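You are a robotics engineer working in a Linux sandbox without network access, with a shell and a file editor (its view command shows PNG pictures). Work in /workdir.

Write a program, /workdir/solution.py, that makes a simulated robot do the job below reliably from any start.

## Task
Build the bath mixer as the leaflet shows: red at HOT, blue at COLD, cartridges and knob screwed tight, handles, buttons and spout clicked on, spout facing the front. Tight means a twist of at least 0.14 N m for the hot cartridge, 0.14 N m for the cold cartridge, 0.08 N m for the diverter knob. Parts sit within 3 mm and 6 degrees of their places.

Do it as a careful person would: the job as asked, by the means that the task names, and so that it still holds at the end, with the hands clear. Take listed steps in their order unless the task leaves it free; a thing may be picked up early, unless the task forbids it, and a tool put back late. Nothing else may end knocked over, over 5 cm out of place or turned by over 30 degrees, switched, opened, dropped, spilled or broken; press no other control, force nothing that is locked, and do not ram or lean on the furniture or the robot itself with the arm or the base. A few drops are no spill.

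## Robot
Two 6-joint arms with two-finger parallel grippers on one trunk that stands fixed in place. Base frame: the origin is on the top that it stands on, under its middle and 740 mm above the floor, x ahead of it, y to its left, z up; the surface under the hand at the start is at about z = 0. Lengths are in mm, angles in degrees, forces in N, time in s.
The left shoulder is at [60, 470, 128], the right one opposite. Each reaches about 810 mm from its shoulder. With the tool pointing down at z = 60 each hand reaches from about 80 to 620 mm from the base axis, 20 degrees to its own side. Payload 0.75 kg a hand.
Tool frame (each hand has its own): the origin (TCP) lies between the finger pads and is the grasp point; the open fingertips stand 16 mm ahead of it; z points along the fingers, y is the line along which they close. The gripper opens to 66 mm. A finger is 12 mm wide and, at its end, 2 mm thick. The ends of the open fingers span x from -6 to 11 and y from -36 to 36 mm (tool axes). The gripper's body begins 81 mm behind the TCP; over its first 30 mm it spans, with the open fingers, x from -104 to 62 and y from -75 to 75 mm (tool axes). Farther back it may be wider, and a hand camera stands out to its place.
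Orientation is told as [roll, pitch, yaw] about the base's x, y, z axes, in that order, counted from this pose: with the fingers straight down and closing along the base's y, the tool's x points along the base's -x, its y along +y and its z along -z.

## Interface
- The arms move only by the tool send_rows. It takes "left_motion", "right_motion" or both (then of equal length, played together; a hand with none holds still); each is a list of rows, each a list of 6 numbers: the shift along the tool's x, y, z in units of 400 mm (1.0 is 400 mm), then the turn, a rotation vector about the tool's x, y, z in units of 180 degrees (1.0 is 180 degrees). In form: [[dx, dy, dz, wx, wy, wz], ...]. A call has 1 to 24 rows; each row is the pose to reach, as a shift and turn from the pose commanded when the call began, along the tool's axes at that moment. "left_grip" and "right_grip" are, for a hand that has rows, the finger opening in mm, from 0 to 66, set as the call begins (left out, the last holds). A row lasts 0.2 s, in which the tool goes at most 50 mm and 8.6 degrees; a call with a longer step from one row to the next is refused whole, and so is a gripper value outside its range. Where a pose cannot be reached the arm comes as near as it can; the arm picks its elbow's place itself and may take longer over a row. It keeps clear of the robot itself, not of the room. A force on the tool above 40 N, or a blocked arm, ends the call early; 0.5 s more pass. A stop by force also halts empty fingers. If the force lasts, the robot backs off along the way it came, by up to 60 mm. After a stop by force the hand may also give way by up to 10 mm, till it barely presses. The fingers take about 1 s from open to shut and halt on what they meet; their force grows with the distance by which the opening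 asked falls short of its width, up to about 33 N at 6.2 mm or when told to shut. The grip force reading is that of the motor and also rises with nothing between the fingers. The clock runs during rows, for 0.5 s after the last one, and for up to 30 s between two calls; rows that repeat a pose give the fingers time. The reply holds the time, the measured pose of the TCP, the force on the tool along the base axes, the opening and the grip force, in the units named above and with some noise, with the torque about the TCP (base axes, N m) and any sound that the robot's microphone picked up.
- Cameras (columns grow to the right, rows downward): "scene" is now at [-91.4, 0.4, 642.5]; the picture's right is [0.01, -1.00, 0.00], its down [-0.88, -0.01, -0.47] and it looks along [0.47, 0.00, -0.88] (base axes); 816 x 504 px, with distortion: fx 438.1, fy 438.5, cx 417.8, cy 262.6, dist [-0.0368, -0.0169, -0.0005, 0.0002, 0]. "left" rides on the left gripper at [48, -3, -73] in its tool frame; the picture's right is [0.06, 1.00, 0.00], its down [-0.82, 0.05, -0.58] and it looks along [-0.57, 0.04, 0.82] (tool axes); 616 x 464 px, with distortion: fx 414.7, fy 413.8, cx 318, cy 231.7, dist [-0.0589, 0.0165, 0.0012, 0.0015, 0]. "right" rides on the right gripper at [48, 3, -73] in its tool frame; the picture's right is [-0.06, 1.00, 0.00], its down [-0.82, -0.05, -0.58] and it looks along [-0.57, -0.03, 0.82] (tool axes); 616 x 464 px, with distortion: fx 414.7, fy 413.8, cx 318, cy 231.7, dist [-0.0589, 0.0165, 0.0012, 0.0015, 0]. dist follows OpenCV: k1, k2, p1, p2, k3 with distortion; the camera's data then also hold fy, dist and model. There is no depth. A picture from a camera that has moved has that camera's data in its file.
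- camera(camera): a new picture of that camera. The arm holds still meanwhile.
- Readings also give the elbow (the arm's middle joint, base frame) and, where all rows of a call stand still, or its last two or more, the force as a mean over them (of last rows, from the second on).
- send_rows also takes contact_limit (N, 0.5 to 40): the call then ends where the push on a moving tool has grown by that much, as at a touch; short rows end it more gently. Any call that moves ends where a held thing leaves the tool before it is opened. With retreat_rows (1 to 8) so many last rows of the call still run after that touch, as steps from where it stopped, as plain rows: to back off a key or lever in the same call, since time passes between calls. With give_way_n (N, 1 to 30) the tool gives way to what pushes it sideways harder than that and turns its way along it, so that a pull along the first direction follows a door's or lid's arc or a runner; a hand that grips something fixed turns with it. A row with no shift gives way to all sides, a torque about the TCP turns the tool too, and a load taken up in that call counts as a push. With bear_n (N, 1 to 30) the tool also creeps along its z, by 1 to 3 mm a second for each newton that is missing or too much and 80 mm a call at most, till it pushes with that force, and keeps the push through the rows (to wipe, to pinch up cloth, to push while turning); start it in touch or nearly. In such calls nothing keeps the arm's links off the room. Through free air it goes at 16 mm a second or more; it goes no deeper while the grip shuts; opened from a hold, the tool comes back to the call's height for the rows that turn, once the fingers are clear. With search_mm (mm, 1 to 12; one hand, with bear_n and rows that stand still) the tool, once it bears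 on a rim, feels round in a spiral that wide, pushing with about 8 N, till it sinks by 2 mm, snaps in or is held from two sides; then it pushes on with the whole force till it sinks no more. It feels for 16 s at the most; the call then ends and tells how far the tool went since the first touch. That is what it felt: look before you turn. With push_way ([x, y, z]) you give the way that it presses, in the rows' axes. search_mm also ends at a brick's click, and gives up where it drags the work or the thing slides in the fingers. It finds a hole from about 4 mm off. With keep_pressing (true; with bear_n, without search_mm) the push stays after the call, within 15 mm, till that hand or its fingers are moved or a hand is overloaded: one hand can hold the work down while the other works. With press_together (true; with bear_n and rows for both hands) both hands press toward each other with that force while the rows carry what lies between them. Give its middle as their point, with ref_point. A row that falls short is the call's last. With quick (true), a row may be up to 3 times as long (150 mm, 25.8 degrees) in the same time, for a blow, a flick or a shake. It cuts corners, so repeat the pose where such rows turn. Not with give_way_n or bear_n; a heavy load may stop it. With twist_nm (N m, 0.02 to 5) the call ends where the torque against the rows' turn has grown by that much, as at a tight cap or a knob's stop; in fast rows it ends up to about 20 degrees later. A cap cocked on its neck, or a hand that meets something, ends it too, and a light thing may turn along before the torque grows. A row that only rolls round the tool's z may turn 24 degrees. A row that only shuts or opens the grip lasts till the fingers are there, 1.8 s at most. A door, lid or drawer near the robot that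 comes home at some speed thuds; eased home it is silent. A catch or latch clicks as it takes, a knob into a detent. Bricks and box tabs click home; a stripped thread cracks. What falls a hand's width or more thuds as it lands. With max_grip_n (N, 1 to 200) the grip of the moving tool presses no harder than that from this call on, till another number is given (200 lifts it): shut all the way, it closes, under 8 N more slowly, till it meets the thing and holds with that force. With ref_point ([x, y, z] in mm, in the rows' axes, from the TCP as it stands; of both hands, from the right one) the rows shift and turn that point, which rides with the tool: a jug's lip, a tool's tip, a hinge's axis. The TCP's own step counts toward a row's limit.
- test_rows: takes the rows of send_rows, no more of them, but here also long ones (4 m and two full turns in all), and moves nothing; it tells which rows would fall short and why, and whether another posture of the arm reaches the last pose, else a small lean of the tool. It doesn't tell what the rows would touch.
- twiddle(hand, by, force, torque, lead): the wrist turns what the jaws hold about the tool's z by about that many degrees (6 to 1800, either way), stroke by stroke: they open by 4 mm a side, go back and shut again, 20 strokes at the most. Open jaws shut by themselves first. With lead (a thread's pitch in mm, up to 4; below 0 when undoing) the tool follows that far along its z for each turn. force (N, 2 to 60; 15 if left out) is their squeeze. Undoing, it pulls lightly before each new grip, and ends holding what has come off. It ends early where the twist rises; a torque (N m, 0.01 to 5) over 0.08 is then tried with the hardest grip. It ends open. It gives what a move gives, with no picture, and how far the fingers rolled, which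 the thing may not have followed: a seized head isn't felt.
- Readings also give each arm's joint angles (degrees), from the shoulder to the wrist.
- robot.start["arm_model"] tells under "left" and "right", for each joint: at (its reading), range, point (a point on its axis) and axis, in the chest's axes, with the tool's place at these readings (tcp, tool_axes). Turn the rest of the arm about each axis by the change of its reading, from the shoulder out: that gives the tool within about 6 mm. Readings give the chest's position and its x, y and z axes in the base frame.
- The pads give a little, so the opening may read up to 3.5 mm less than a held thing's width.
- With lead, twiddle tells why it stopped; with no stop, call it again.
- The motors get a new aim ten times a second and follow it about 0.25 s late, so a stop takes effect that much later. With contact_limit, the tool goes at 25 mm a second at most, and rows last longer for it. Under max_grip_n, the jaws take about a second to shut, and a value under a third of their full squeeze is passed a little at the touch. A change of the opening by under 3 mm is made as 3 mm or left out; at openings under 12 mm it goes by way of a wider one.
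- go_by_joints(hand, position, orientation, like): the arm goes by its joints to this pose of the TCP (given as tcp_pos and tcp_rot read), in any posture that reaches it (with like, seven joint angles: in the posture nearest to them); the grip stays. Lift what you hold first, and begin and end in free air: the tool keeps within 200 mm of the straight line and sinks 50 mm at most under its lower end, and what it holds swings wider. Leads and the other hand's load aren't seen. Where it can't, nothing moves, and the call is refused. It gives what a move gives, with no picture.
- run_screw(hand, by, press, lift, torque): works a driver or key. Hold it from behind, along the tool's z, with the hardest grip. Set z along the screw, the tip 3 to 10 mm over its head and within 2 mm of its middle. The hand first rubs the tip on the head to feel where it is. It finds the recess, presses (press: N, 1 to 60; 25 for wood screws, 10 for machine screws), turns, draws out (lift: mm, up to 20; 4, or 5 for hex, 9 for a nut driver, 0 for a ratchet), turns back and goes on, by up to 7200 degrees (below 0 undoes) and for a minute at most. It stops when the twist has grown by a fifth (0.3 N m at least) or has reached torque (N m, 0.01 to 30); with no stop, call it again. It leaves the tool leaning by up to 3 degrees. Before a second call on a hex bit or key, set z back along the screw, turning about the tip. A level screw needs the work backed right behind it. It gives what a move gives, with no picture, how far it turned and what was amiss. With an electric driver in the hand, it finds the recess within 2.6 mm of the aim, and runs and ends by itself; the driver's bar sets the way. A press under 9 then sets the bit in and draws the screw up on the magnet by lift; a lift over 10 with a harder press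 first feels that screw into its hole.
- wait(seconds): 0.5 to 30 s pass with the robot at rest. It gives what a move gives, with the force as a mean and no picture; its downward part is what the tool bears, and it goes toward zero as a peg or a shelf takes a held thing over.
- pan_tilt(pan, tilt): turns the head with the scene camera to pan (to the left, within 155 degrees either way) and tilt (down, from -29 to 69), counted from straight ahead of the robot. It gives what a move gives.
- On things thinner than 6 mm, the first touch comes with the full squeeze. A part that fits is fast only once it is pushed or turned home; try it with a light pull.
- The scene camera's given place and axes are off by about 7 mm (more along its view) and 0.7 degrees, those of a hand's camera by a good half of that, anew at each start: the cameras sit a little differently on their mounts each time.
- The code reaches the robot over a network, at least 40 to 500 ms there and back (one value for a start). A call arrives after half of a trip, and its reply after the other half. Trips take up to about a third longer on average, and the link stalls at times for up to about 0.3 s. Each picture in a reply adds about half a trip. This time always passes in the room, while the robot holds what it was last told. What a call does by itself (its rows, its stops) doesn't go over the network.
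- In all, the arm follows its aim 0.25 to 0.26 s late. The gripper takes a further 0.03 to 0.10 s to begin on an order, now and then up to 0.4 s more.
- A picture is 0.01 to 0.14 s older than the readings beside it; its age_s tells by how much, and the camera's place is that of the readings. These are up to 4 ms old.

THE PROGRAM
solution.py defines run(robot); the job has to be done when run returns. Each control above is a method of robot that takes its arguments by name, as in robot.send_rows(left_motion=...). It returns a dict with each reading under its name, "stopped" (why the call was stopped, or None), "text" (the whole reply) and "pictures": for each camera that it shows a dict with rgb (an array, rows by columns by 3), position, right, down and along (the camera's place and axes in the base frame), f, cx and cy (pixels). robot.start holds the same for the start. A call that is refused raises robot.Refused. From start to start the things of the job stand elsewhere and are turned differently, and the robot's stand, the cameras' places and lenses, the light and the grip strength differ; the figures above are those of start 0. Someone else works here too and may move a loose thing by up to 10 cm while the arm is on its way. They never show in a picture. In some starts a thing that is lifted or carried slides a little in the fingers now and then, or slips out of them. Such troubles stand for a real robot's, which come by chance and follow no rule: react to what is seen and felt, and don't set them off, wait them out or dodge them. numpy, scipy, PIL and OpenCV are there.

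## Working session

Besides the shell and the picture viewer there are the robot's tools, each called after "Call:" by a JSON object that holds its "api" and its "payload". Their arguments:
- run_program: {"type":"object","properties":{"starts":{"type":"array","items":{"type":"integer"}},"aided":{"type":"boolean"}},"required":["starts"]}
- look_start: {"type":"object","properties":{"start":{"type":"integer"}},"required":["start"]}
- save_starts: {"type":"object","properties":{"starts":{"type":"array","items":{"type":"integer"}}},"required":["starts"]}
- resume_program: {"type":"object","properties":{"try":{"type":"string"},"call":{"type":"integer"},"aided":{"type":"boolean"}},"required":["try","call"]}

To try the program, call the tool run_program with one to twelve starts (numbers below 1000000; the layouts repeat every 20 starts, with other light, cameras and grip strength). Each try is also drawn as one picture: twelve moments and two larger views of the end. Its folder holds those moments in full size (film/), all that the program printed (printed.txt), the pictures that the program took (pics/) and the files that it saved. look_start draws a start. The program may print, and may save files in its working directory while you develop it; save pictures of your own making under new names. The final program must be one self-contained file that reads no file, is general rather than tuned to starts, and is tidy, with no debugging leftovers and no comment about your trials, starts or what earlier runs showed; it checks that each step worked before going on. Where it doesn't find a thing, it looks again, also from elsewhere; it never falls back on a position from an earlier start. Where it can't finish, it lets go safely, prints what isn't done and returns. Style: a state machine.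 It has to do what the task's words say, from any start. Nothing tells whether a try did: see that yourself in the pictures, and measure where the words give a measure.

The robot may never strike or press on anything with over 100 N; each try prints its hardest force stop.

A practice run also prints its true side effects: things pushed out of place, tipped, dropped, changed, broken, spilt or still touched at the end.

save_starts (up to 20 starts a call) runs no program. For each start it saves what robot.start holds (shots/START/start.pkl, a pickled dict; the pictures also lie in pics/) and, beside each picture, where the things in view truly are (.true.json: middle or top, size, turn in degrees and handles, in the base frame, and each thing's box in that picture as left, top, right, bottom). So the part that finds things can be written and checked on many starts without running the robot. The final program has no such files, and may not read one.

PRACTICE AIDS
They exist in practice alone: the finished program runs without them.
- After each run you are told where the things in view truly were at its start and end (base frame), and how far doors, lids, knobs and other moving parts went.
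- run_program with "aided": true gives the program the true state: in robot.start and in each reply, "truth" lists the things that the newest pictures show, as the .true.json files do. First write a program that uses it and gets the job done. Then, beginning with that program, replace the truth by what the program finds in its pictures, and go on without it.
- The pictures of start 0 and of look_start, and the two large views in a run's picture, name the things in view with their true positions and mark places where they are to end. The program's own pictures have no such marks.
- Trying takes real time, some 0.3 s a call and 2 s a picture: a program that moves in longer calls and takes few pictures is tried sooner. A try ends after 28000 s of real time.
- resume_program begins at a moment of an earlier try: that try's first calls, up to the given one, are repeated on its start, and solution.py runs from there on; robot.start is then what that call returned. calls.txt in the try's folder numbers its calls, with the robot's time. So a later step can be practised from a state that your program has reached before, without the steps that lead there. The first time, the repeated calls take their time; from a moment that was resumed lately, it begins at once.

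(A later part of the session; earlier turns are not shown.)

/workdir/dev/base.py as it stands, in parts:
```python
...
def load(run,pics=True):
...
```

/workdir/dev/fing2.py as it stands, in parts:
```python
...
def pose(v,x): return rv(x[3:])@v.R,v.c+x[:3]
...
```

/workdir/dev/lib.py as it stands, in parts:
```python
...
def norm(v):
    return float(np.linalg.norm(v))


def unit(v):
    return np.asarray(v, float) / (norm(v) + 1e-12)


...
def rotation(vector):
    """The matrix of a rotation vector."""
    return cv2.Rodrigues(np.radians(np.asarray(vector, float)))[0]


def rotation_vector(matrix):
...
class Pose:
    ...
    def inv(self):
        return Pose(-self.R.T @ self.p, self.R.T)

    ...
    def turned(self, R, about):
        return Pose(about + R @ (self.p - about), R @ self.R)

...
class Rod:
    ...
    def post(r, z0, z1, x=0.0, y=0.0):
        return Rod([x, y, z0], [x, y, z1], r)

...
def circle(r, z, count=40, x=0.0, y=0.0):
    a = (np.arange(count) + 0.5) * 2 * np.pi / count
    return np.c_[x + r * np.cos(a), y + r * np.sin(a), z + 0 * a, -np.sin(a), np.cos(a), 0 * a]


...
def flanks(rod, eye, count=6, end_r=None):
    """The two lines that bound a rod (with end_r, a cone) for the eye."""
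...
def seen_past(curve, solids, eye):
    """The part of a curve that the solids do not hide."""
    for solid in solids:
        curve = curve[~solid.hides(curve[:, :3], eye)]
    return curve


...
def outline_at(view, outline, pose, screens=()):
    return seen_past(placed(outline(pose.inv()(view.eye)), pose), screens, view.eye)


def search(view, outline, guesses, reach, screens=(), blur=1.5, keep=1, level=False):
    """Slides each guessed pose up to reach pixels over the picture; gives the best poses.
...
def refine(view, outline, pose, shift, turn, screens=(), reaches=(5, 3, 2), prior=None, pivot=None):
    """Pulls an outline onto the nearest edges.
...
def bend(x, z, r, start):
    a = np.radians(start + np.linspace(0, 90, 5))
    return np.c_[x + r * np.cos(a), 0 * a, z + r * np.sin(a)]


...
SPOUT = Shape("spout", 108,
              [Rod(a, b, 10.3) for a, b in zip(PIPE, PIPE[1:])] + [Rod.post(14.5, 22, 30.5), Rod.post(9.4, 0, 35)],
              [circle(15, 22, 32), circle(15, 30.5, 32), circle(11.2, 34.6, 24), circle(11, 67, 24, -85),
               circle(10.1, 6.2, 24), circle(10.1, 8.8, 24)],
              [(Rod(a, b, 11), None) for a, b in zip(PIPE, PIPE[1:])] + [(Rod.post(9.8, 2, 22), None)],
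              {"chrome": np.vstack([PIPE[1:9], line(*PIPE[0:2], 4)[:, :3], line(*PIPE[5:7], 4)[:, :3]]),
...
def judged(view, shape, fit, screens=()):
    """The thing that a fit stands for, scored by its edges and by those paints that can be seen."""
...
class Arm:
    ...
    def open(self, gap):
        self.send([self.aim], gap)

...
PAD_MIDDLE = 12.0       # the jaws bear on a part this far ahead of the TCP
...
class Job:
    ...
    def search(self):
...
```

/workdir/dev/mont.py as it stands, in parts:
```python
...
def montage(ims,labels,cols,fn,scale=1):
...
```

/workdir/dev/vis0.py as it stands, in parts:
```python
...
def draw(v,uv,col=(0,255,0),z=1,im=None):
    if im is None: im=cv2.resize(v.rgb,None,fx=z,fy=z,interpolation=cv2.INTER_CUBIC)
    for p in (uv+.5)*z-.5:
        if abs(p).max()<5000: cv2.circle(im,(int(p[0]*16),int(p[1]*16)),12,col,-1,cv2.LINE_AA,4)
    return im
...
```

View /workdir/pics/a.png

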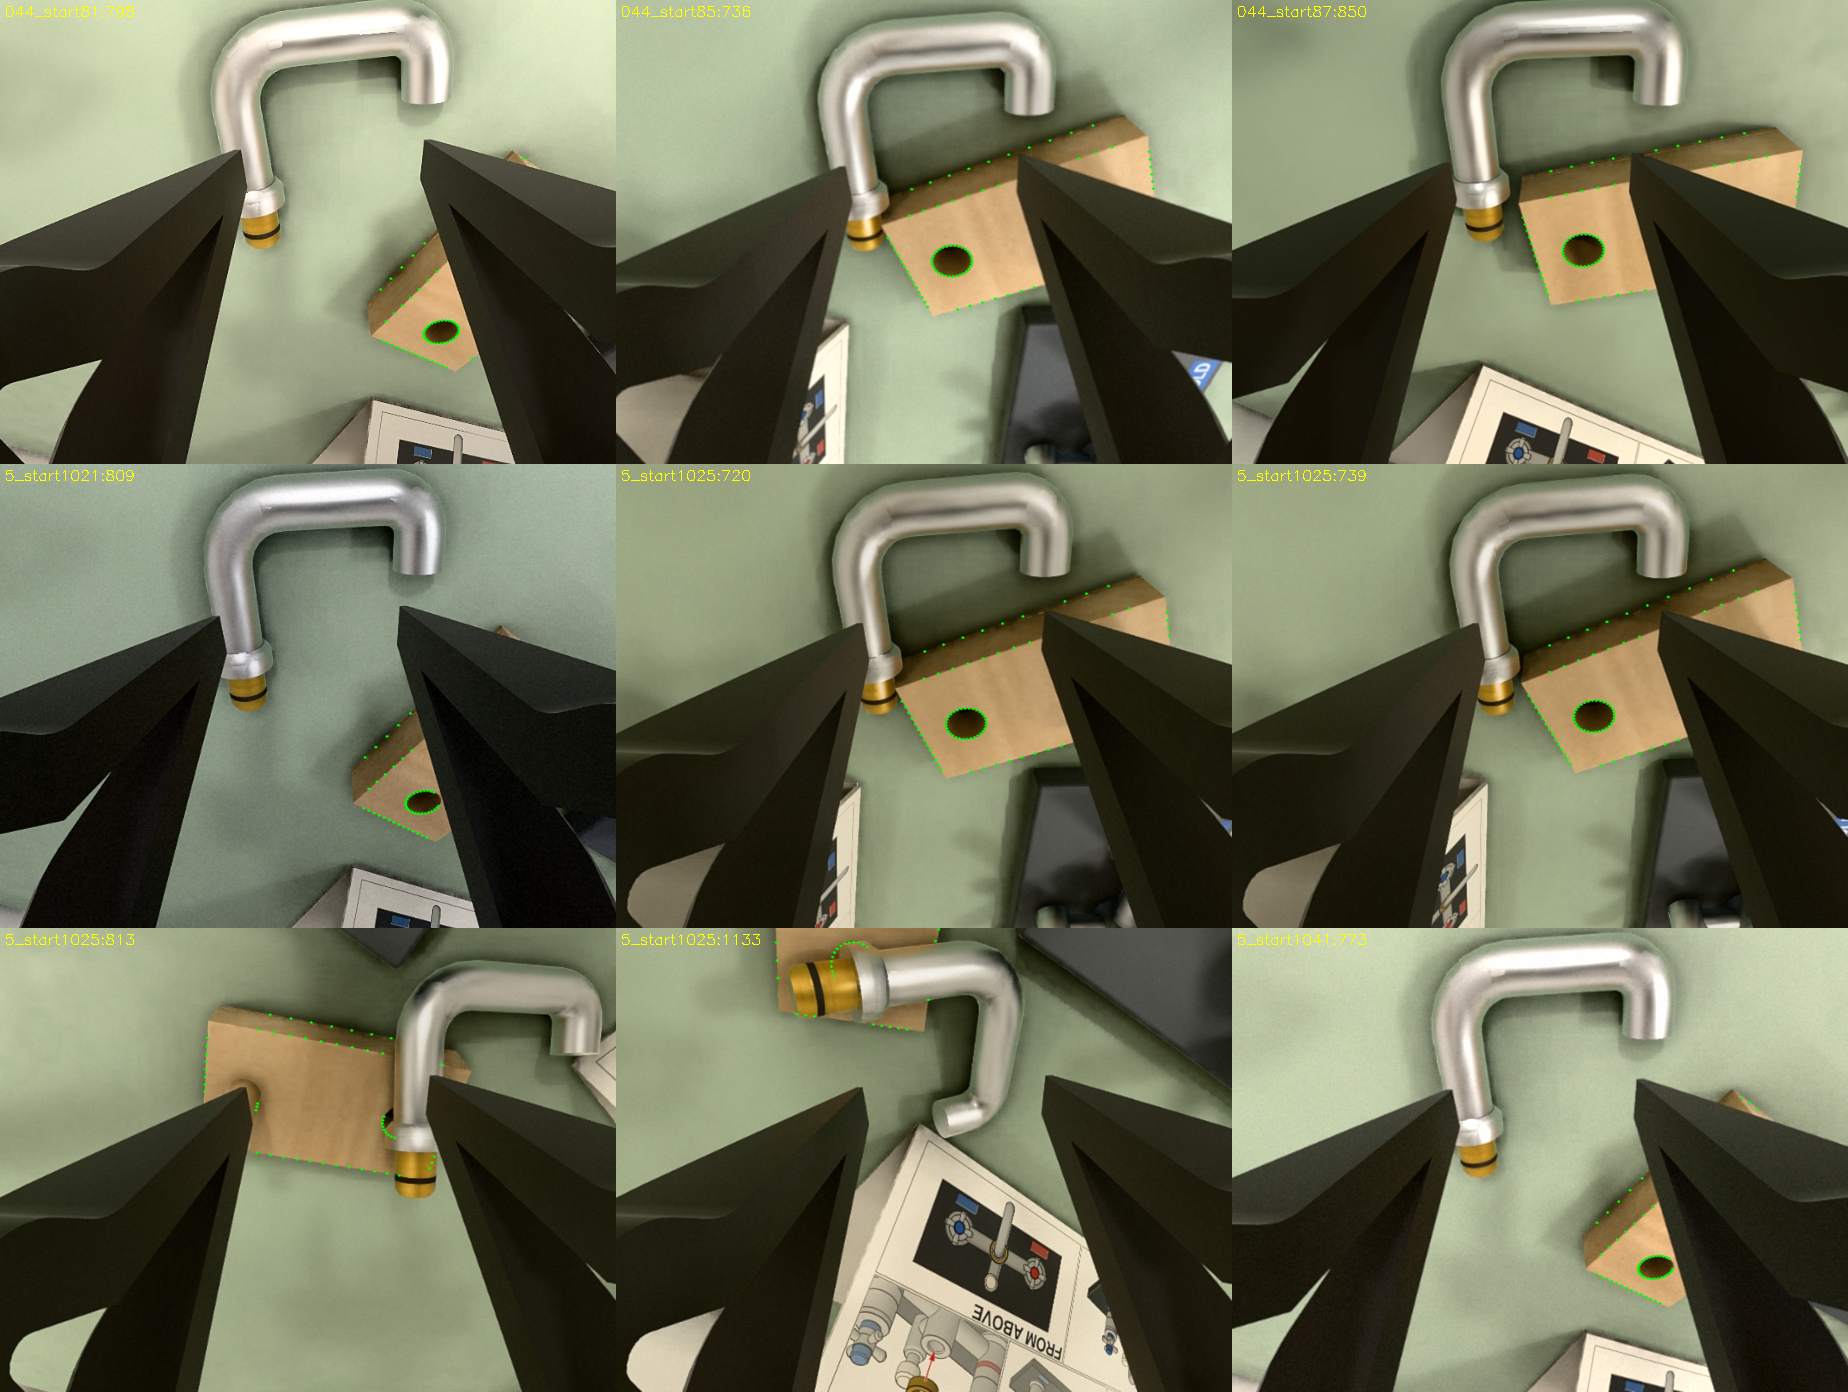

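```bash
cd /workdir/dev; export OMP_NUM_THREADS=1; cat > t76.py <<'E'
from hv import *
import dataclasses
D=[d for d in pickle.load(open('nest.pkl','rb'))]; ims=[];lab=[]
class Near(Shape):
    def outline(self, eye):
        edges = np.vstack(self.edges)
        curves = [flanks(rod, eye, max(2, int(40*norm(np.cross(rod.b-rod.a,unit(eye-rod.middle))) / norm(eye-rod.middle))), end_r) for rod, end_r in self.rounds]
        across = np.abs(edges[:, 3:] @ unit(eye - self.middle)) < 0.92
        return seen_past(np.vstack([edges[across], *curves]), self.solids, eye)
S=Near(**{f.name:getattr(SPOUT,f.name) for f in dataclasses.fields(SPOUT)})
def halved(v,k=2):
    w=copy.copy(v); w.rgb=cv2.resize(v.rgb,None,fx=1/k,fy=1/k,interpolation=cv2.INTER_AREA); w.height,w.width=w.rgb.shape[:2]
    w.smooth=cv2.GaussianBlur(w.rgb.astype(np.float32),(0,0),.8); w.focal=v.focal/k; w.centre=(v.centre+.5)/k-.5; w.clear=v.clear[::k,::k]; w._energy={}; w._paints=None; return w
if __name__=='__main__':
  K=int(sys.argv[1]); prev=None
  for d in D:
    v=d['view']; v.pose=d['cam']; h=d['held'] if d['n']==0 else prev; w=halved(v,K)
    if h.R[:,2]@v.pose.R[:,2]>-.55: prev=h; continue
    t0=time.time(); piv=np.array([3.4,0,PAD_MIDDLE])
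    g=[h.turned(rotation(r*h.R[:,2]),h.p).turned(rotation(p*Y),piv) for p in np.arange(-24,24.1,1.5) for r in (-4,0,4)]
    fits=[judged(w,S,refine(w,S.outline,q,(1,.5,1),(1.5,3,1.5),(),(6,4,3,2),None,piv)) for q in search(w,S.outline,g,12/K,keep=8)]
    f=max(fits,key=lambda t:t.support); prev=f.pose
    print(d['name'],'%.2f'%f.support,f.fit.count,'foot',f.pose.p-d['held'].p,'piv',(f.pose@h.inv())(piv)-piv,'rot',rotation_vector(f.pose.R@h.R.T),'%.1fs'%(time.time()-t0),['%.2f'%t.support for t in fits[:5]])
    v.rgb=((v.rgb/255.)**.75*255).astype(np.uint8); ims.append(draw(v,outline_at(v,S.outline,f.pose),(255,0,255))[:340,150:]); lab.append(d['name'])
  montage(ims[:12],lab[:12],4,'/workdir/pics/a.png',1); montage(ims[12:],lab[12:],4,'/workdir/pics/b.png',1)
E
python3 t76.py 1; python3 t76.py 2
```

```text
044_start81:808 0.43 50 foot [ 0.05 -0.15 -0.45] piv [-0.03  0.04 -0.53] rot [ 0.65  0.15 -0.3 ] 0.5s ['0.33', '0.24', '0.43', '0.31', '0.37']
044_start81:813 0.43 51 foot [-0.33 -0.39  0.  ] piv [-0.29 -0.11  0.54] rot [-0.48 -0.17  0.7 ] 0.5s ['0.43', '0.37', '0.31', '0.28', '0.35']
044_start85:746 0.50 55 foot [-0.13  0.38  0.3 ] piv [-0.21 -0.12  0.23] rot [-0.12  0.14 -0.87] 0.5s ['0.46', '0.29', '0.32', '0.40', '0.31']
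044_start85:752 0.45 55 foot [-0.17  0.27  0.25] piv [-0.03 -0.03 -0.05] rot [ 0.25 -0.01 -0.11] 0.5s ['0.45', '0.41', '0.42', '0.41', '0.37']
044_start87:861 0.45 53 foot [-0.25 -0.02  0.14] piv [-0.12 -0.05  0.27] rot [-0.3  -0.24  0.25] 0.5s ['0.45', '0.33', '0.40', '0.32', '0.19']
044_start87:867 0.46 54 foot [-0.29 -0.11  0.29] piv [-0.04 -0.03  0.15] rot [ 0.15 -0.01 -0.04] 0.5s ['0.46', '0.38', '0.38', '0.25', '0.34']
045_start11:1591 0.42 54 foot [-0.    0.01 -0.04] piv [0.04 0.01 0.  ] rot [ 0.19 -0.08 -0.2 ] 0.5s ['0.42', '0.37', '0.27', '0.35', '0.33']
045_start11:1597 0.42 54 foot [-0.39 -0.08  0.2 ] piv [-0.33  0.02  0.3 ] rot [-0.03 -0.11  0.24] 0.5s ['0.42', '0.30', '0.31', '0.26', '0.36']
045_start11:1603 0.46 54 foot [-0.78 -0.29  0.45] piv [-0.36  0.02  0.27] rot [ 0.06 -0.05  0.35] 0.5s ['0.46', '0.31', '0.29', '0.27', '0.39']
045_start11:1609 0.41 54 foot [-1.1  -0.37  0.59] piv [-0.28  0.05  0.19] rot [ 0.08 -0.08  0.15] 0.5s ['0.41', '0.32', '0.30', '0.35', '0.30']
/045_start6:1756 0.35 60 foot [-1.34  0.3  -0.83] piv [-0.41  0.53  0.32] rot [ 1.03 -1.96 -0.44] 0.5s ['0.31', '0.31', '0.24', '0.35', '0.30']
/045_start6:1762 0.39 58 foot [-0.23 -0.23  0.63] piv [ 0.57 -0.33  0.8 ] rot [ 1.01  1.11 -0.47] 0.5s ['0.29', '0.39', '0.27', '0.35', '0.28']
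5_start1021:820 0.46 57 foot [-0.57  0.46 -0.16] piv [-0.48  0.31 -0.07] rot [-1.02 -0.16  0.75] 0.5s ['0.32', '0.46', '0.30', '0.34', '0.24']
5_start1021:825 0.42 58 foot [-2.1   0.13 -1.19] piv [-0.07 -0.2   0.5 ] rot [ 0.91 -2.84 -0.61] 0.5s ['0.42', '0.34', '0.38', '0.34', '0.36']
5_start1021:842 0.44 49 foot [3.65 0.45 3.81] piv [ 0.77 -0.04  0.36] rot [ 0.06  9.03 -0.75] 0.5s ['0.33', '0.28', '0.21', '0.44', '0.39']
5_start1021:864 0.34 58 foot [-1.93  0.72 -1.44] piv [-0.72  0.01 -0.92] rot [-4.6  -8.57  4.65] 0.5s ['0.34', '0.28', '0.19', '0.27', '0.23']
5_start1025:749 0.47 70 foot [-1.19 -0.32 -1.4 ] piv [-0.47 -0.21 -0.29] rot [-0.34 -1.35  0.37] 0.5s ['0.38', '0.34', '0.47', '0.25', '0.40']
5_start1025:755 0.50 68 foot [-0.35  0.16  0.51] piv [0.06 0.02 0.68] rot [ 2.18  1.49 -1.96] 0.5s ['0.50', '0.38', '0.41', '0.38', '0.38']
5_start1025:773 0.47 76 foot [-1.69  0.08 -3.09] piv [ 0.87 -0.08 -0.04] rot [ 0.25 -4.21 -0.15] 0.5s ['0.41', '0.39', '0.41', '0.47', '0.35']
5_start1025:791 0.59 107 foot [ -6.78  -0.04 -21.96] piv [1.85 0.29 0.71] rot [  3.45 -21.27  -0.78] 0.5s ['0.59', '0.56', '0.58', '0.54', '0.39']
5_start1041:784 0.43 53 foot [-0.33 -0.    0.13] piv [-0.17 -0.02  0.3 ] rot [-0.41 -0.3   0.37] 0.5s ['0.43', '0.25', '0.22', '0.27', '0.20']
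5_start1041:789 0.47 54 foot [-0.25 -0.19  0.35] piv [ 0.05 -0.08  0.18] rot [0.2  0.06 0.01] 0.6s ['0.47', '0.35', '0.33', '0.22', '0.32']
5_start1047:785 0.44 52 foot [ 0.21 -0.03  0.25] piv [ 0.18 -0.02  0.22] rot [-0.44  0.06  0.48] 0.5s ['0.44', '0.15', '0.28', '0.24', '0.40']
5_start1047:791 0.47 52 foot [ 0.21 -0.07  0.15] piv [ 0.03  0.05 -0.08] rot [ 0.13 -0.05  0.03] 0.5s ['0.47', '0.37', '0.43', '0.38', '0.24']
5_start1087:693 0.45 54 foot [-0.08 -0.17  0.05] piv [-0.14 -0.65 -0.  ] rot [-0.87  0.11 -0.02] 0.5s ['0.35', '0.25', '0.32', '0.45', '0.25']
5_start1087:699 0.44 59 foot [-0.91  0.01 -1.34] piv [ 0.3   0.17 -0.21] rot [ 0.73 -2.13 -0.73] 0.5s ['0.37', '0.44', '0.33', '0.27', '0.18']
044_start81:808 0.47 51 foot [-0.23  0.13 -0.36] piv [-0.47  0.06 -0.59] rot [ 2.48  0.43 -2.69] 0.5s ['0.30', '0.28', '0.30', '0.29', '0.41']
044_start81:813 0.46 49 foot [-0.06 -0.19 -0.01] piv [0.33 0.02 0.5 ] rot [-2.32 -0.3   2.94] 0.4s ['0.37', '0.36', '0.43', '0.27', '0.18']
044_start85:746 0.55 51 foot [ 0.18  0.07 -0.19] piv [ 0.21  0.1  -0.16] rot [-0.11 -0.05  0.17] 0.4s ['0.24', '0.29', '0.36', '0.28', '0.55']
044_start85:752 0.52 54 foot [ 0.48 -0.18 -0.06] piv [-0.12 -0.35 -0.23] rot [ 1.41  0.71 -1.88] 0.5s ['0.31', '0.52', '0.52', '0.19', '0.16']
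044_start87:861 0.48 44 foot [2.29 0.16 2.45] piv [-2.03  0.55 -1.34] rot [0.31 7.43 0.4 ] 0.5s ['0.35', '0.46', '0.30', '0.27', '0.43']
044_start87:867 0.53 54 foot [ 0.15  0.21 -0.18] piv [ 1.83 -0.5   1.24] rot [ 1.39 -7.15 -2.46] 0.4s ['0.52', '0.39', '0.38', '0.53', '0.27']
045_start11:1591 0.43 54 foot [-0.34 -1.   -0.71] piv [-0.37 -0.4  -0.74] rot [-2.34  0.03  3.49] 0.5s ['0.42', '0.40', '0.36', '0.43', '0.35']
045_start11:1597 0.48 54 foot [-0.69 -0.39 -0.19] piv [-0.3   0.39  0.57] rot [ 0.44 -0.08 -0.83] 0.4s ['0.33', '0.40', '0.48', '0.17', '0.19']
045_start11:1603 0.47 55 foot [-1.07 -0.59 -0.06] piv [-0.27 -0.05  0.23] rot [ 0.44 -0.2  -0.18] 0.4s ['0.47', '0.29', '0.29', '0.35', '0.46']
045_start11:1609 0.47 55 foot [-1.26 -0.45 -0.05] piv [-0.14  0.1   0.07] rot [ 0.01 -0.1  -0.09] 0.4s ['0.47', '0.22', '0.42', '0.41', '0.27']
/045_start6:1756 0.45 52 foot [2.39 0.1  3.19] piv [-1.85  0.09 -1.16] rot [-2.92  8.06  2.83] 0.5s ['0.45', '0.36', '0.33', '0.40', '0.35']
/045_start6:1762 0.38 58 foot [-0.57  0.93 -0.95] piv [1.72 0.73 1.31] rot [-3.12 -9.44  2.51] 0.4s ['0.34', '0.33', '0.33', '0.33', '0.29']
5_start1021:820 0.45 55 foot [-0.2   0.96 -0.04] piv [-0.55  0.48 -0.38] rot [ 1.62  0.64 -2.61] 0.4s ['0.32', '0.30', '0.34', '0.43', '0.34']
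5_start1021:825 0.44 56 foot [-1.42  0.1  -1.6 ] piv [ 0.53 -0.3   0.27] rot [-1.81 -3.35  2.78] 0.5s ['0.43', '0.42', '0.43', '0.40', '0.38']
5_start1021:842 0.51 49 foot [4.13 0.15 3.76] piv [ 0.52 -0.2   0.73] rot [ 1.09  9.23 -1.67] 0.4s ['0.51', '0.49', '0.31', '0.14', '0.17']
5_start1021:864 0.42 26 foot [10.28  0.76  7.09] piv [-0.39  0.45 -0.7 ] rot [ 0.34 10.31 -0.96] 0.4s ['0.39', '0.37', '0.26', '0.42', '0.29']
5_start1025:749 0.47 64 foot [7.46 0.33 9.11] piv [-0.9   0.31 -0.74] rot [ 2.57 13.16 -2.21] 0.4s ['0.42', '0.41', '0.45', '0.34', '0.37']
5_start1025:755 0.51 69 foot [-1.02  0.29 -0.67] piv [ 0.02 -0.41  0.79] rot [ -1.17 -13.79   0.45] 0.4s ['0.51', '0.51', '0.44', '0.43', '0.49']
5_start1025:773 0.55 76 foot [-2.62  0.39 -3.34] piv [ 0.31 -0.21  0.54] rot [ 2.76 -3.76 -1.99] 0.5s ['0.55', '0.52', '0.51', '0.51', '0.50']
5_start1025:791 0.57 110 foot [ -7.87   0.11 -23.62] piv [1.69 0.08 0.72] rot [  0.68 -22.41   0.16] 0.5s ['0.56', '0.57', '0.52', '0.49', '0.50']
5_start1041:784 0.45 53 foot [-0.58  0.74 -1.  ] piv [-0.03  0.6  -0.42] rot [-1.59 -1.04  1.26] 0.5s ['0.28', '0.25', '0.28', '0.40', '0.32']
5_start1041:789 0.48 53 foot [0.34 0.01 0.1 ] piv [ 0.24 -0.54  0.39] rot [ 2.37  1.24 -1.88] 0.5s ['0.48', '0.47', '0.21', '0.42', '0.37']
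5_start1047:785 0.59 49 foot [ 3.27 -0.1   2.56] piv [-1.85  0.25 -1.74] rot [ 2.26  8.79 -1.97] 0.4s ['0.41', '0.35', '0.59', '0.51', '0.35']
5_start1047:791 0.46 51 foot [-0.2  -0.54 -1.09] piv [ 1.69 -0.21  1.29] rot [-2.19 -9.45  2.74] 0.5s ['0.46', '0.42', '0.36', '0.35', '0.34']
5_start1087:693 0.51 56 foot [-0.05 -0.58  0.33] piv [-0.11 -0.85  0.26] rot [-0.73  0.12  0.23] 0.5s ['0.36', '0.27', '0.35', '0.30', '0.32']
5_start1087:699 0.53 58 foot [-2.25  1.24 -2.1 ] piv [-0.56  0.77 -0.71] rot [-0.35 -3.09 -1.56] 0.5s ['0.47', '0.51', '0.44', '0.53', '0.35']
```

View /workdir/pics/b.png

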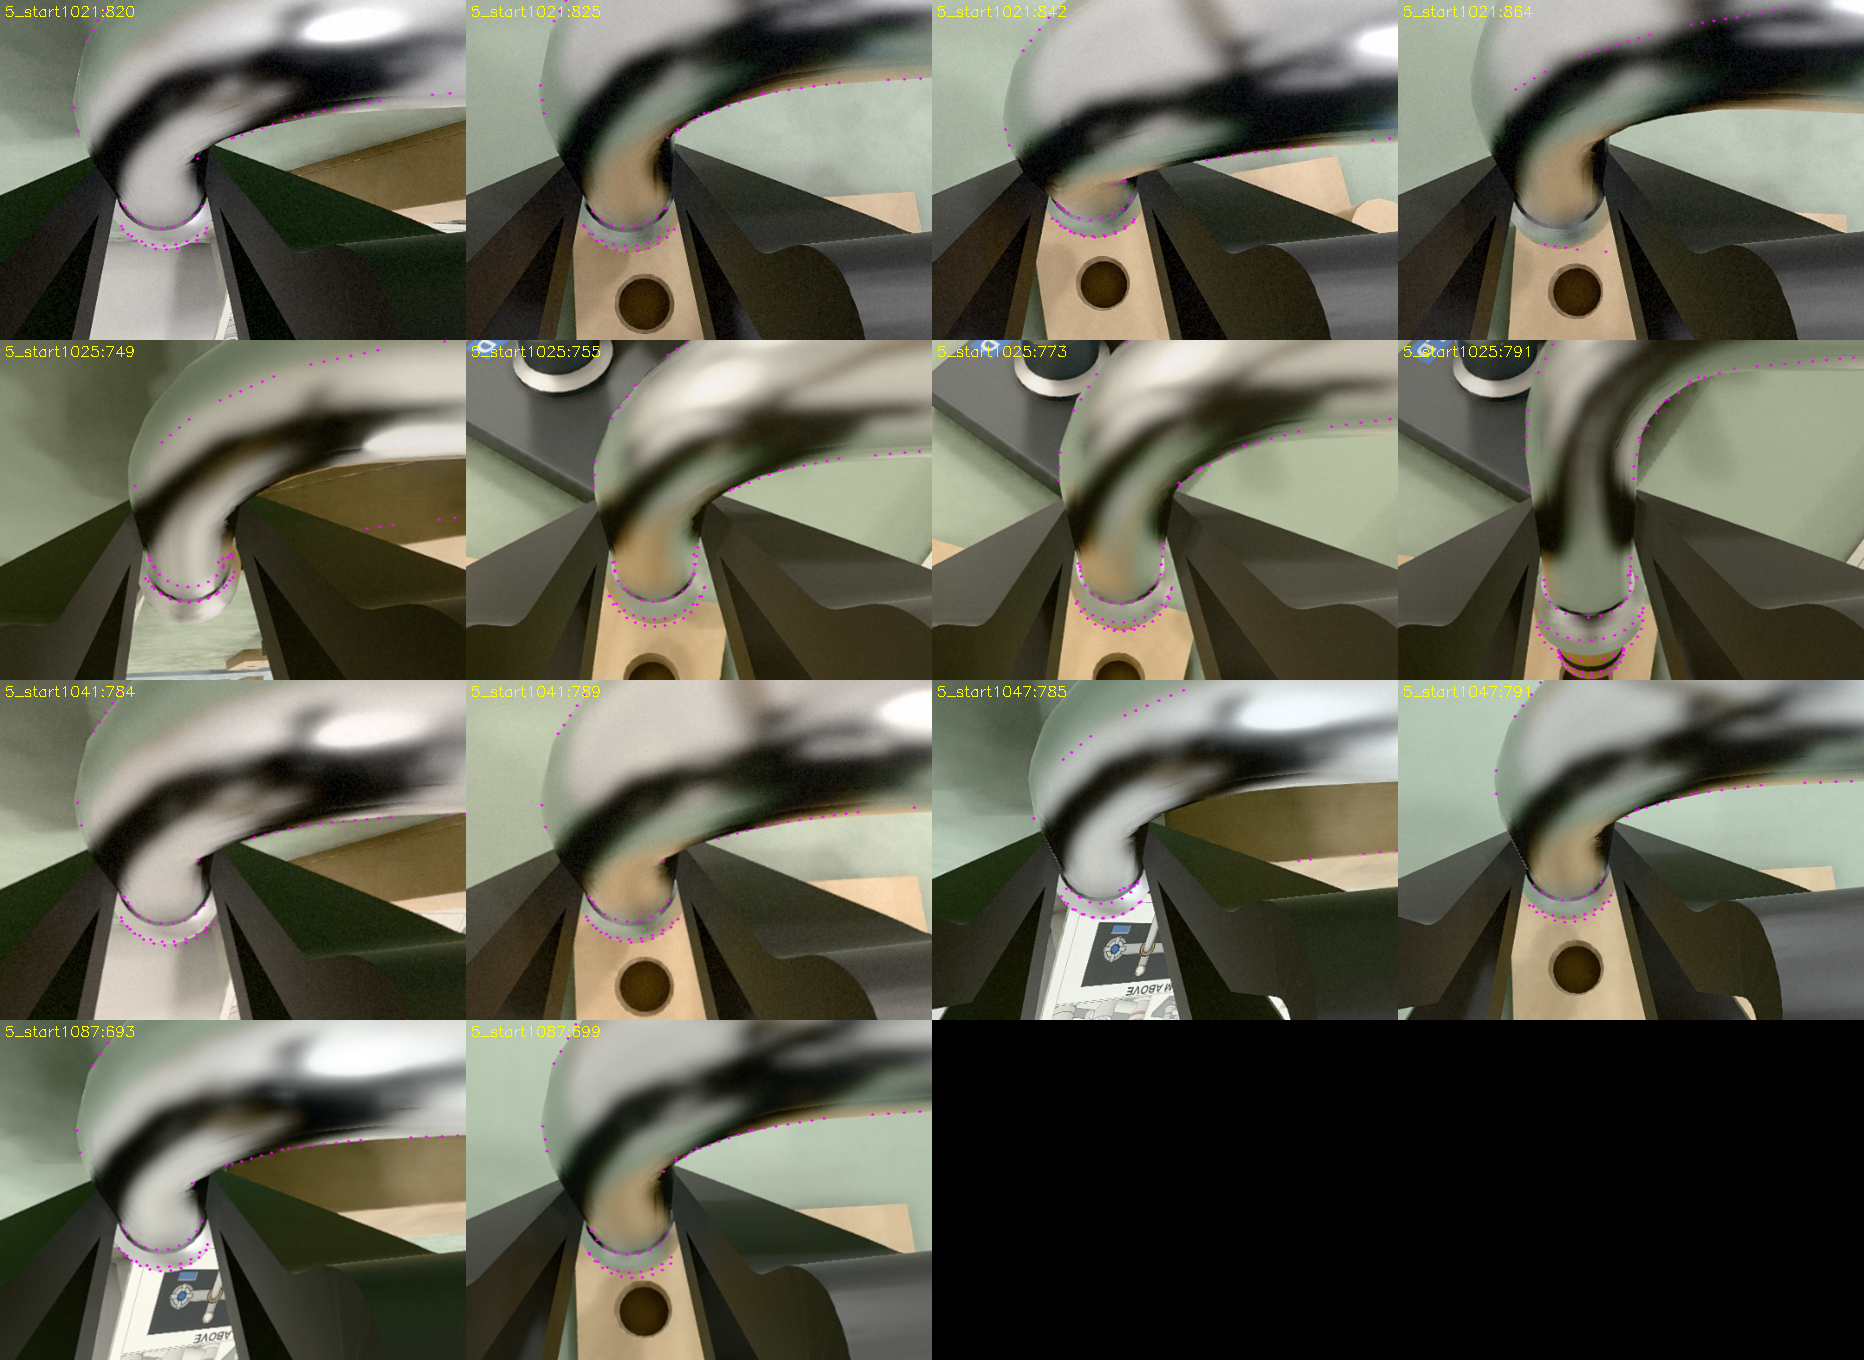

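```bash
cd /workdir/dev; export OMP_NUM_THREADS=1; cat > t77.py <<'E'
from t76 import *
piv=np.array([3.4,0,PAD_MIDDLE]); out=[]
def heldfit(w,S,h,span=24,keep=8):
    g=[h.turned(rotation(r*h.R[:,2]),h.p).turned(rotation(p*Y),piv) for p in np.arange(-span,span+.1,1.5) for r in (-4,0,4)]
    fits=[judged(w,S,refine(w,S.outline,q,(1,.5,1),(1.5,3,1.5),(),(6,4,3,2),None,piv)) for q in search(w,S.outline,g,12,keep=keep)]
    return max(fits,key=lambda t:t.support)
if __name__=='__main__':
  prev=None
  for d in D:
    v=d['view']; v.pose=d['cam']; h=d['held'] if d['n']==0 else prev; f=heldfit(v,S,h); prev=f.pose; v._energy={}; v._paints=None
    out.append(dict(name=d['name'],view=v,prior=h,pose=f.pose,end=h.R[:,2]@v.pose.R[:,2]<-.55,kind='nest'))
  for d in pickle.load(open('spouts.pkl','rb')):
    if d['kind']=='held' and d['st']=='GRASP' and d['held'] is not None and abs(d['held'].R[2,2])>.9:
        v=d['view']; v.smooth=cv2.GaussianBlur(v.rgb.astype(np.float32),(0,0),.8); v.pose=d['cam']; f=heldfit(v,S,d['held']); v._energy={}; v._paints=None
        print(d['name'],'%.2f'%f.support,f.fit.count,'%.2f'%(d['held'].R[:,2]@v.pose.R[:,2]),f.pose.p-d['held'].p,rotation_vector(f.pose.R@d['held'].R.T))
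        out.append(dict(name=d['name'],view=v,prior=d['held'],pose=f.pose,end=False,kind='up'))
  pickle.dump(out,open('heldsp.pkl','wb'))
  sel=[o for o in out if o['name'][-8:] in('1041:789','1025:755','1025:791')]+[o for o in out if o['kind']=='up'][:3]
  montage([draw(o['view'],outline_at(o['view'],S.outline,o['pose']),(255,0,255),z=2.5)[0:880,480:1090] for o in sel],[o['name'] for o in sel],3,'/workdir/pics/a.png',1)
E
python3 t77.py
```

```text
044_start75:715 0.60 65 -0.82 [-0.28  0.43 -0.46] [-0.31  1.52  1.19]
044_start76:1252 0.50 69 -0.82 [ 4.15 -0.    0.68] [-0.31  4.96  0.52]
044_start77:743 0.44 55 -0.82 [-1.28 -0.03  0.43] [ 0.1  -1.39  3.29]
044_start78:781 0.52 64 -0.82 [-0.19  0.21 -0.33] [-0.2   1.05 -0.36]
044_start79:999 0.44 68 -0.82 [ 1.51  1.24 -0.71] [-0.5   5.03 -0.71]
044_start80:739 0.53 63 -0.83 [ 0.51 -0.16 -0.6 ] [ 0.22  2.13 -0.05]
044_start81:844 0.52 66 -0.82 [ 1.87 -0.34 -1.34] [0.29 4.2  0.39]
044_start82:860 0.52 66 -0.82 [2.12 0.14 0.83] [-0.2   3.43 -0.52]
044_start83:692 0.43 63 -0.84 [ 5.33 -0.17 -0.27] [0.5  5.96 0.17]
044_start84:780 0.54 51 -0.82 [-3.24 -0.2   0.02] [ 0.14 -4.76  0.68]
044_start85:783 0.58 41 -0.94 [-2.43  0.01 -0.24] [-0.9  -5.63  3.8 ]
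044_start87:897 0.57 66 -0.82 [ 0.42 -0.04  0.34] [-0.1   2.56  0.06]
49_start111:828 0.49 65 -0.82 [ 0.69 -0.13 -0.21] [0.34 2.01 3.72]
49_start131:810 0.48 60 -0.82 [0.07 0.13 0.24] [0.1  1.77 4.14]
049_start86:719 0.59 59 -0.81 [ 0.27 -0.01 -0.22] [0.01 0.38 0.05]
049_start88:773 0.47 71 -0.82 [ 1.83 -1.35 -0.98] [0.7  4.2  0.55]
049_start89:778 0.54 65 -0.82 [ 0.49 -0.27 -0.15] [0.33 2.26 0.36]
049_start90:780 0.64 59 -0.82 [-0.5   0.02  0.26] [ 0.01 -0.73  0.04]
049_start91:874 0.53 68 -0.81 [ 0.15  0.07 -0.53] [-0.2   2.8   1.14]
049_start92:959 0.51 60 -0.81 [ 0.2  -0.02 -0.19] [0.04 0.29 0.05]
049_start93:686 0.47 58 -0.82 [ 1.99  0.07 -0.29] [-0.03  3.92  0.2 ]
049_start94:807 0.46 66 -0.82 [ 5.19 -0.5  -2.86] [0.88 8.16 3.32]
049_start96:740 0.41 80 -0.82 [ 4.99 -0.55  0.06] [0.01 7.82 0.06]
5_start1004:742 0.49 49 -0.82 [-3.37 -0.46  0.36] [ 0.3  -5.89  0.92]
5_start1020:738 0.60 54 -0.82 [-0.15  0.06  0.11] [-0.08 -0.23 -0.28]
5_start1021:893 0.59 60 -0.81 [ 0.01 -0.21 -0.23] [0.5  1.88 0.72]
5_start1036:853 0.49 69 -0.82 [-0.5   0.2  -0.27] [-0.24  2.04 -0.57]
5_start1041:816 0.51 70 -0.82 [ 2.66  0.   -0.89] [0.12 6.51 0.36]
5_start1047:817 0.63 68 -0.81 [-0.01 -0.18  0.83] [0.28 0.61 0.21]
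5_start1060:699 0.45 53 -0.82 [-2.61 -0.46 -0.08] [ 0.54 -1.43  0.19]
5_start1087:728 0.65 62 -0.82 [0.08 0.29 0.17] [-0.44  1.56 -0.15]
55_start114:719 0.62 67 -0.83 [ 0.36  0.06 -0.71] [-0.04  1.99 -0.36]
```

View /workdir/pics/a.png

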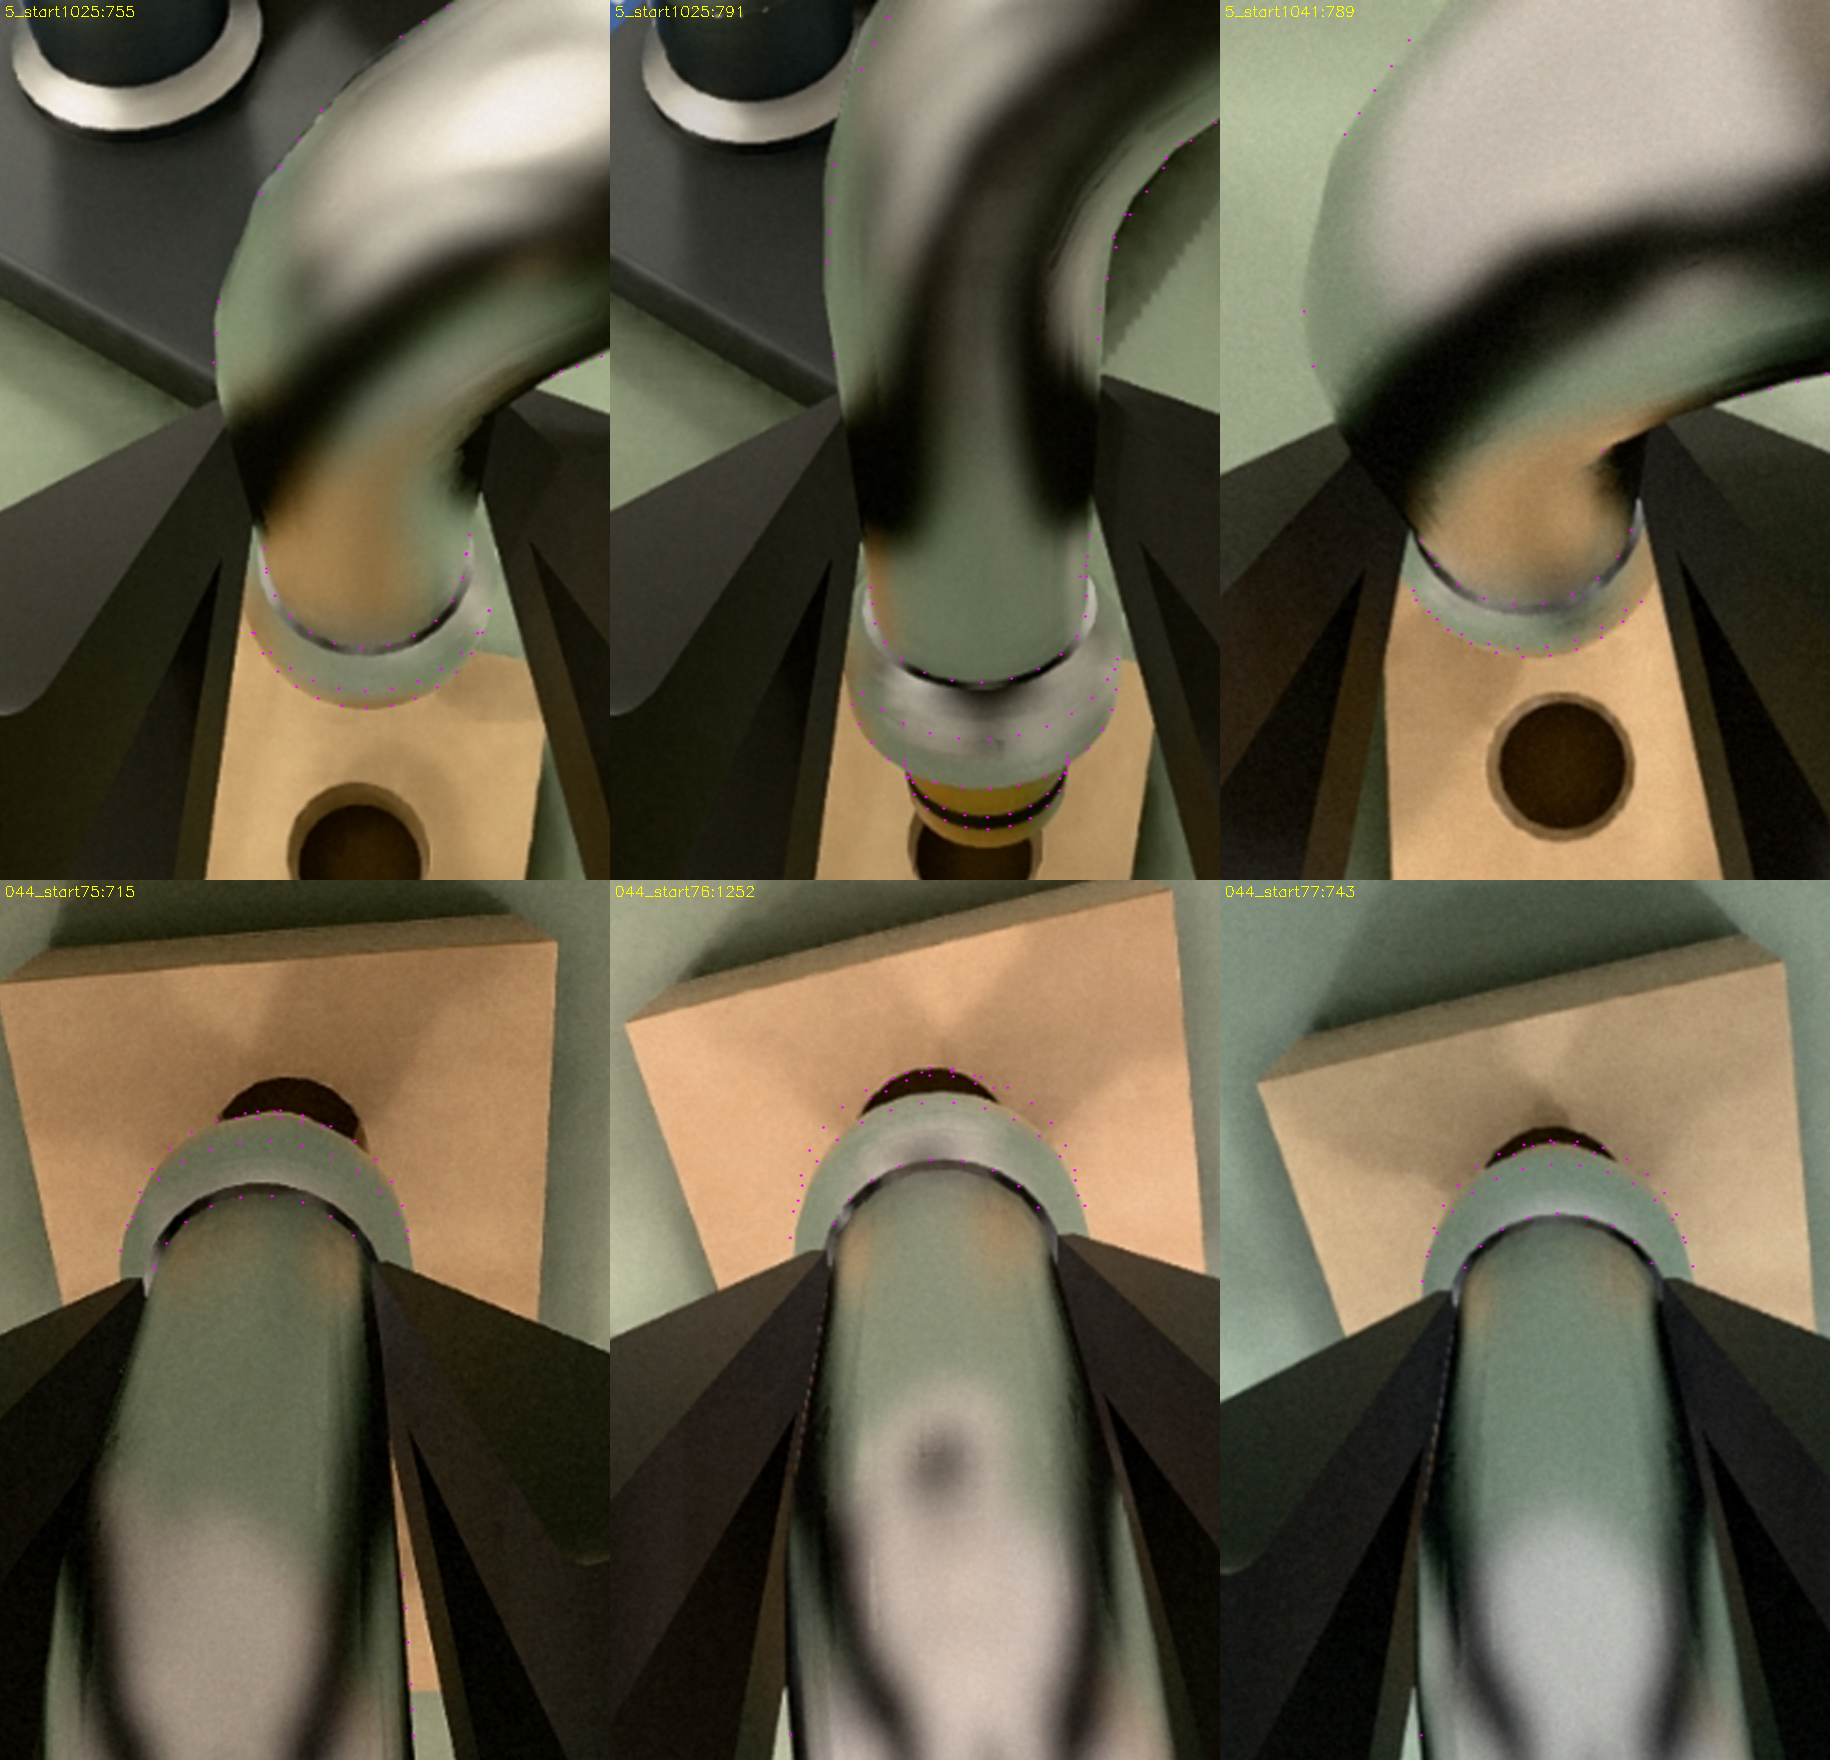

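```bash
cd /workdir/dev; export OMP_NUM_THREADS=1; cat > t78.py <<'E'
from t76 import *
H=pickle.load(open('heldsp.pkl','rb')); piv=np.array([3.4,0,PAD_MIDDLE])
A=[d for d in pickle.load(open('spouts.pkl','rb')) if d['kind']=='seen' and d['pose'].tilt>80 and '1025:8' not in d['name'] and '1025:11' not in d['name']]
for d in A: d['view'].smooth=cv2.GaussianBlur(d['view'].rgb.astype(np.float32),(0,0),.8)
N=[h for h in H if h['kind']=='nest']
def model(P):
    pipe=np.vstack([[0,0,P['z1']],bend(-P['R'],P['H']-P['R'],P['R'],0),bend(P['x']+P['R2'],P['H']-P['R2'],P['R2'],90),[P['x'],0,67]])
    return Near("spout",108,SPOUT.solids,[circle(P['r0'],P['z0'],40),circle(P['r1'],P['z1'],32),circle(P['rp'],P['z1'],32),circle(11,67,24,P['x']),circle(10.1,6.2,24),circle(10.1,8.8,24)],
      [(Rod(a,b,P['rf']),None) for a,b in zip(pipe,pipe[1:])]+[(Rod.post(9.8,2,22),None),(Rod.post(15,22,30),None)],SPOUT.paints)
def val(P):
    S=model(P); a=[];b=[]
    for d in N:
        f=refine(d['view'],S.outline,d['pose'],(1,.5,1),(1.5,3,1.5),(),(5,3,2,2),None,piv); a.append(f.support); d['next']=f.pose
    for d in A:
        f=refine(d['view'],S.outline,d['pose'],2,1,(),(6,4,3,2)); b.append(f.support); d['next']=f.pose
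    return np.mean(a),np.mean(b)
if __name__=='__main__':
  P=dict(z1=34.6,r1=12,rp=11,rf=11,r0=15,z0=22,R=26.5,H=97.2,x=-85.1,R2=14.4); best=val(P); print(best)
  for step in (1,.5,.5):
    val(P)
    for d in N+A: d['pose']=d['next']
    best=val(P)
    for k,s in dict(z1=.6,r1=.2,rp=.2,rf=.15,r0=.2,z0=.5,R=1,H=.5,x=.5,R2=.8).items():
        for sg in (1,-1):
            Q=dict(P); Q[k]+=sg*s*step; v=val(Q)
            if sum(v)>sum(best)+.003: P,best=Q,v; break
    print(best,{k:round(v,2) for k,v in P.items()})
E
time python3 t78.py; grep -c "spout: the part stopped" ../runs/04[49]*/printed.txt ../runs/055*/printed.txt | grep -v ":0"
```

```text
(np.float64(0.7564102833363944), np.float64(0.7592187286141064))
(np.float64(0.7655226503004563), np.float64(0.7761174723715553)) {'z1': 34.6, 'r1': 12, 'rp': 11, 'rf': 11, 'r0': 14.8, 'z0': 22, 'R': 26.5, 'H': 97.2, 'x': -85.1, 'R2': 14.4}
(np.float64(0.777557643574442), np.float64(0.7772360920800323)) {'z1': 34.6, 'r1': 12, 'rp': 11, 'rf': 11, 'r0': 14.8, 'z0': 22, 'R': 26.5, 'H': 97.2, 'x': -85.1, 'R2': 14.4}
(np.float64(0.7804137218205133), np.float64(0.7816017943370406)) {'z1': 34.6, 'r1': 12, 'rp': 10.9, 'rf': 11, 'r0': 14.8, 'z0': 22, 'R': 26.5, 'H': 97.2, 'x': -85.1, 'R2': 14.4}
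../runs/044_start79/printed.txt:1
../runs/055_start1021/printed.txt:1
real	0m54.211s
user	0m53.079s
sys	0m1.107s
```

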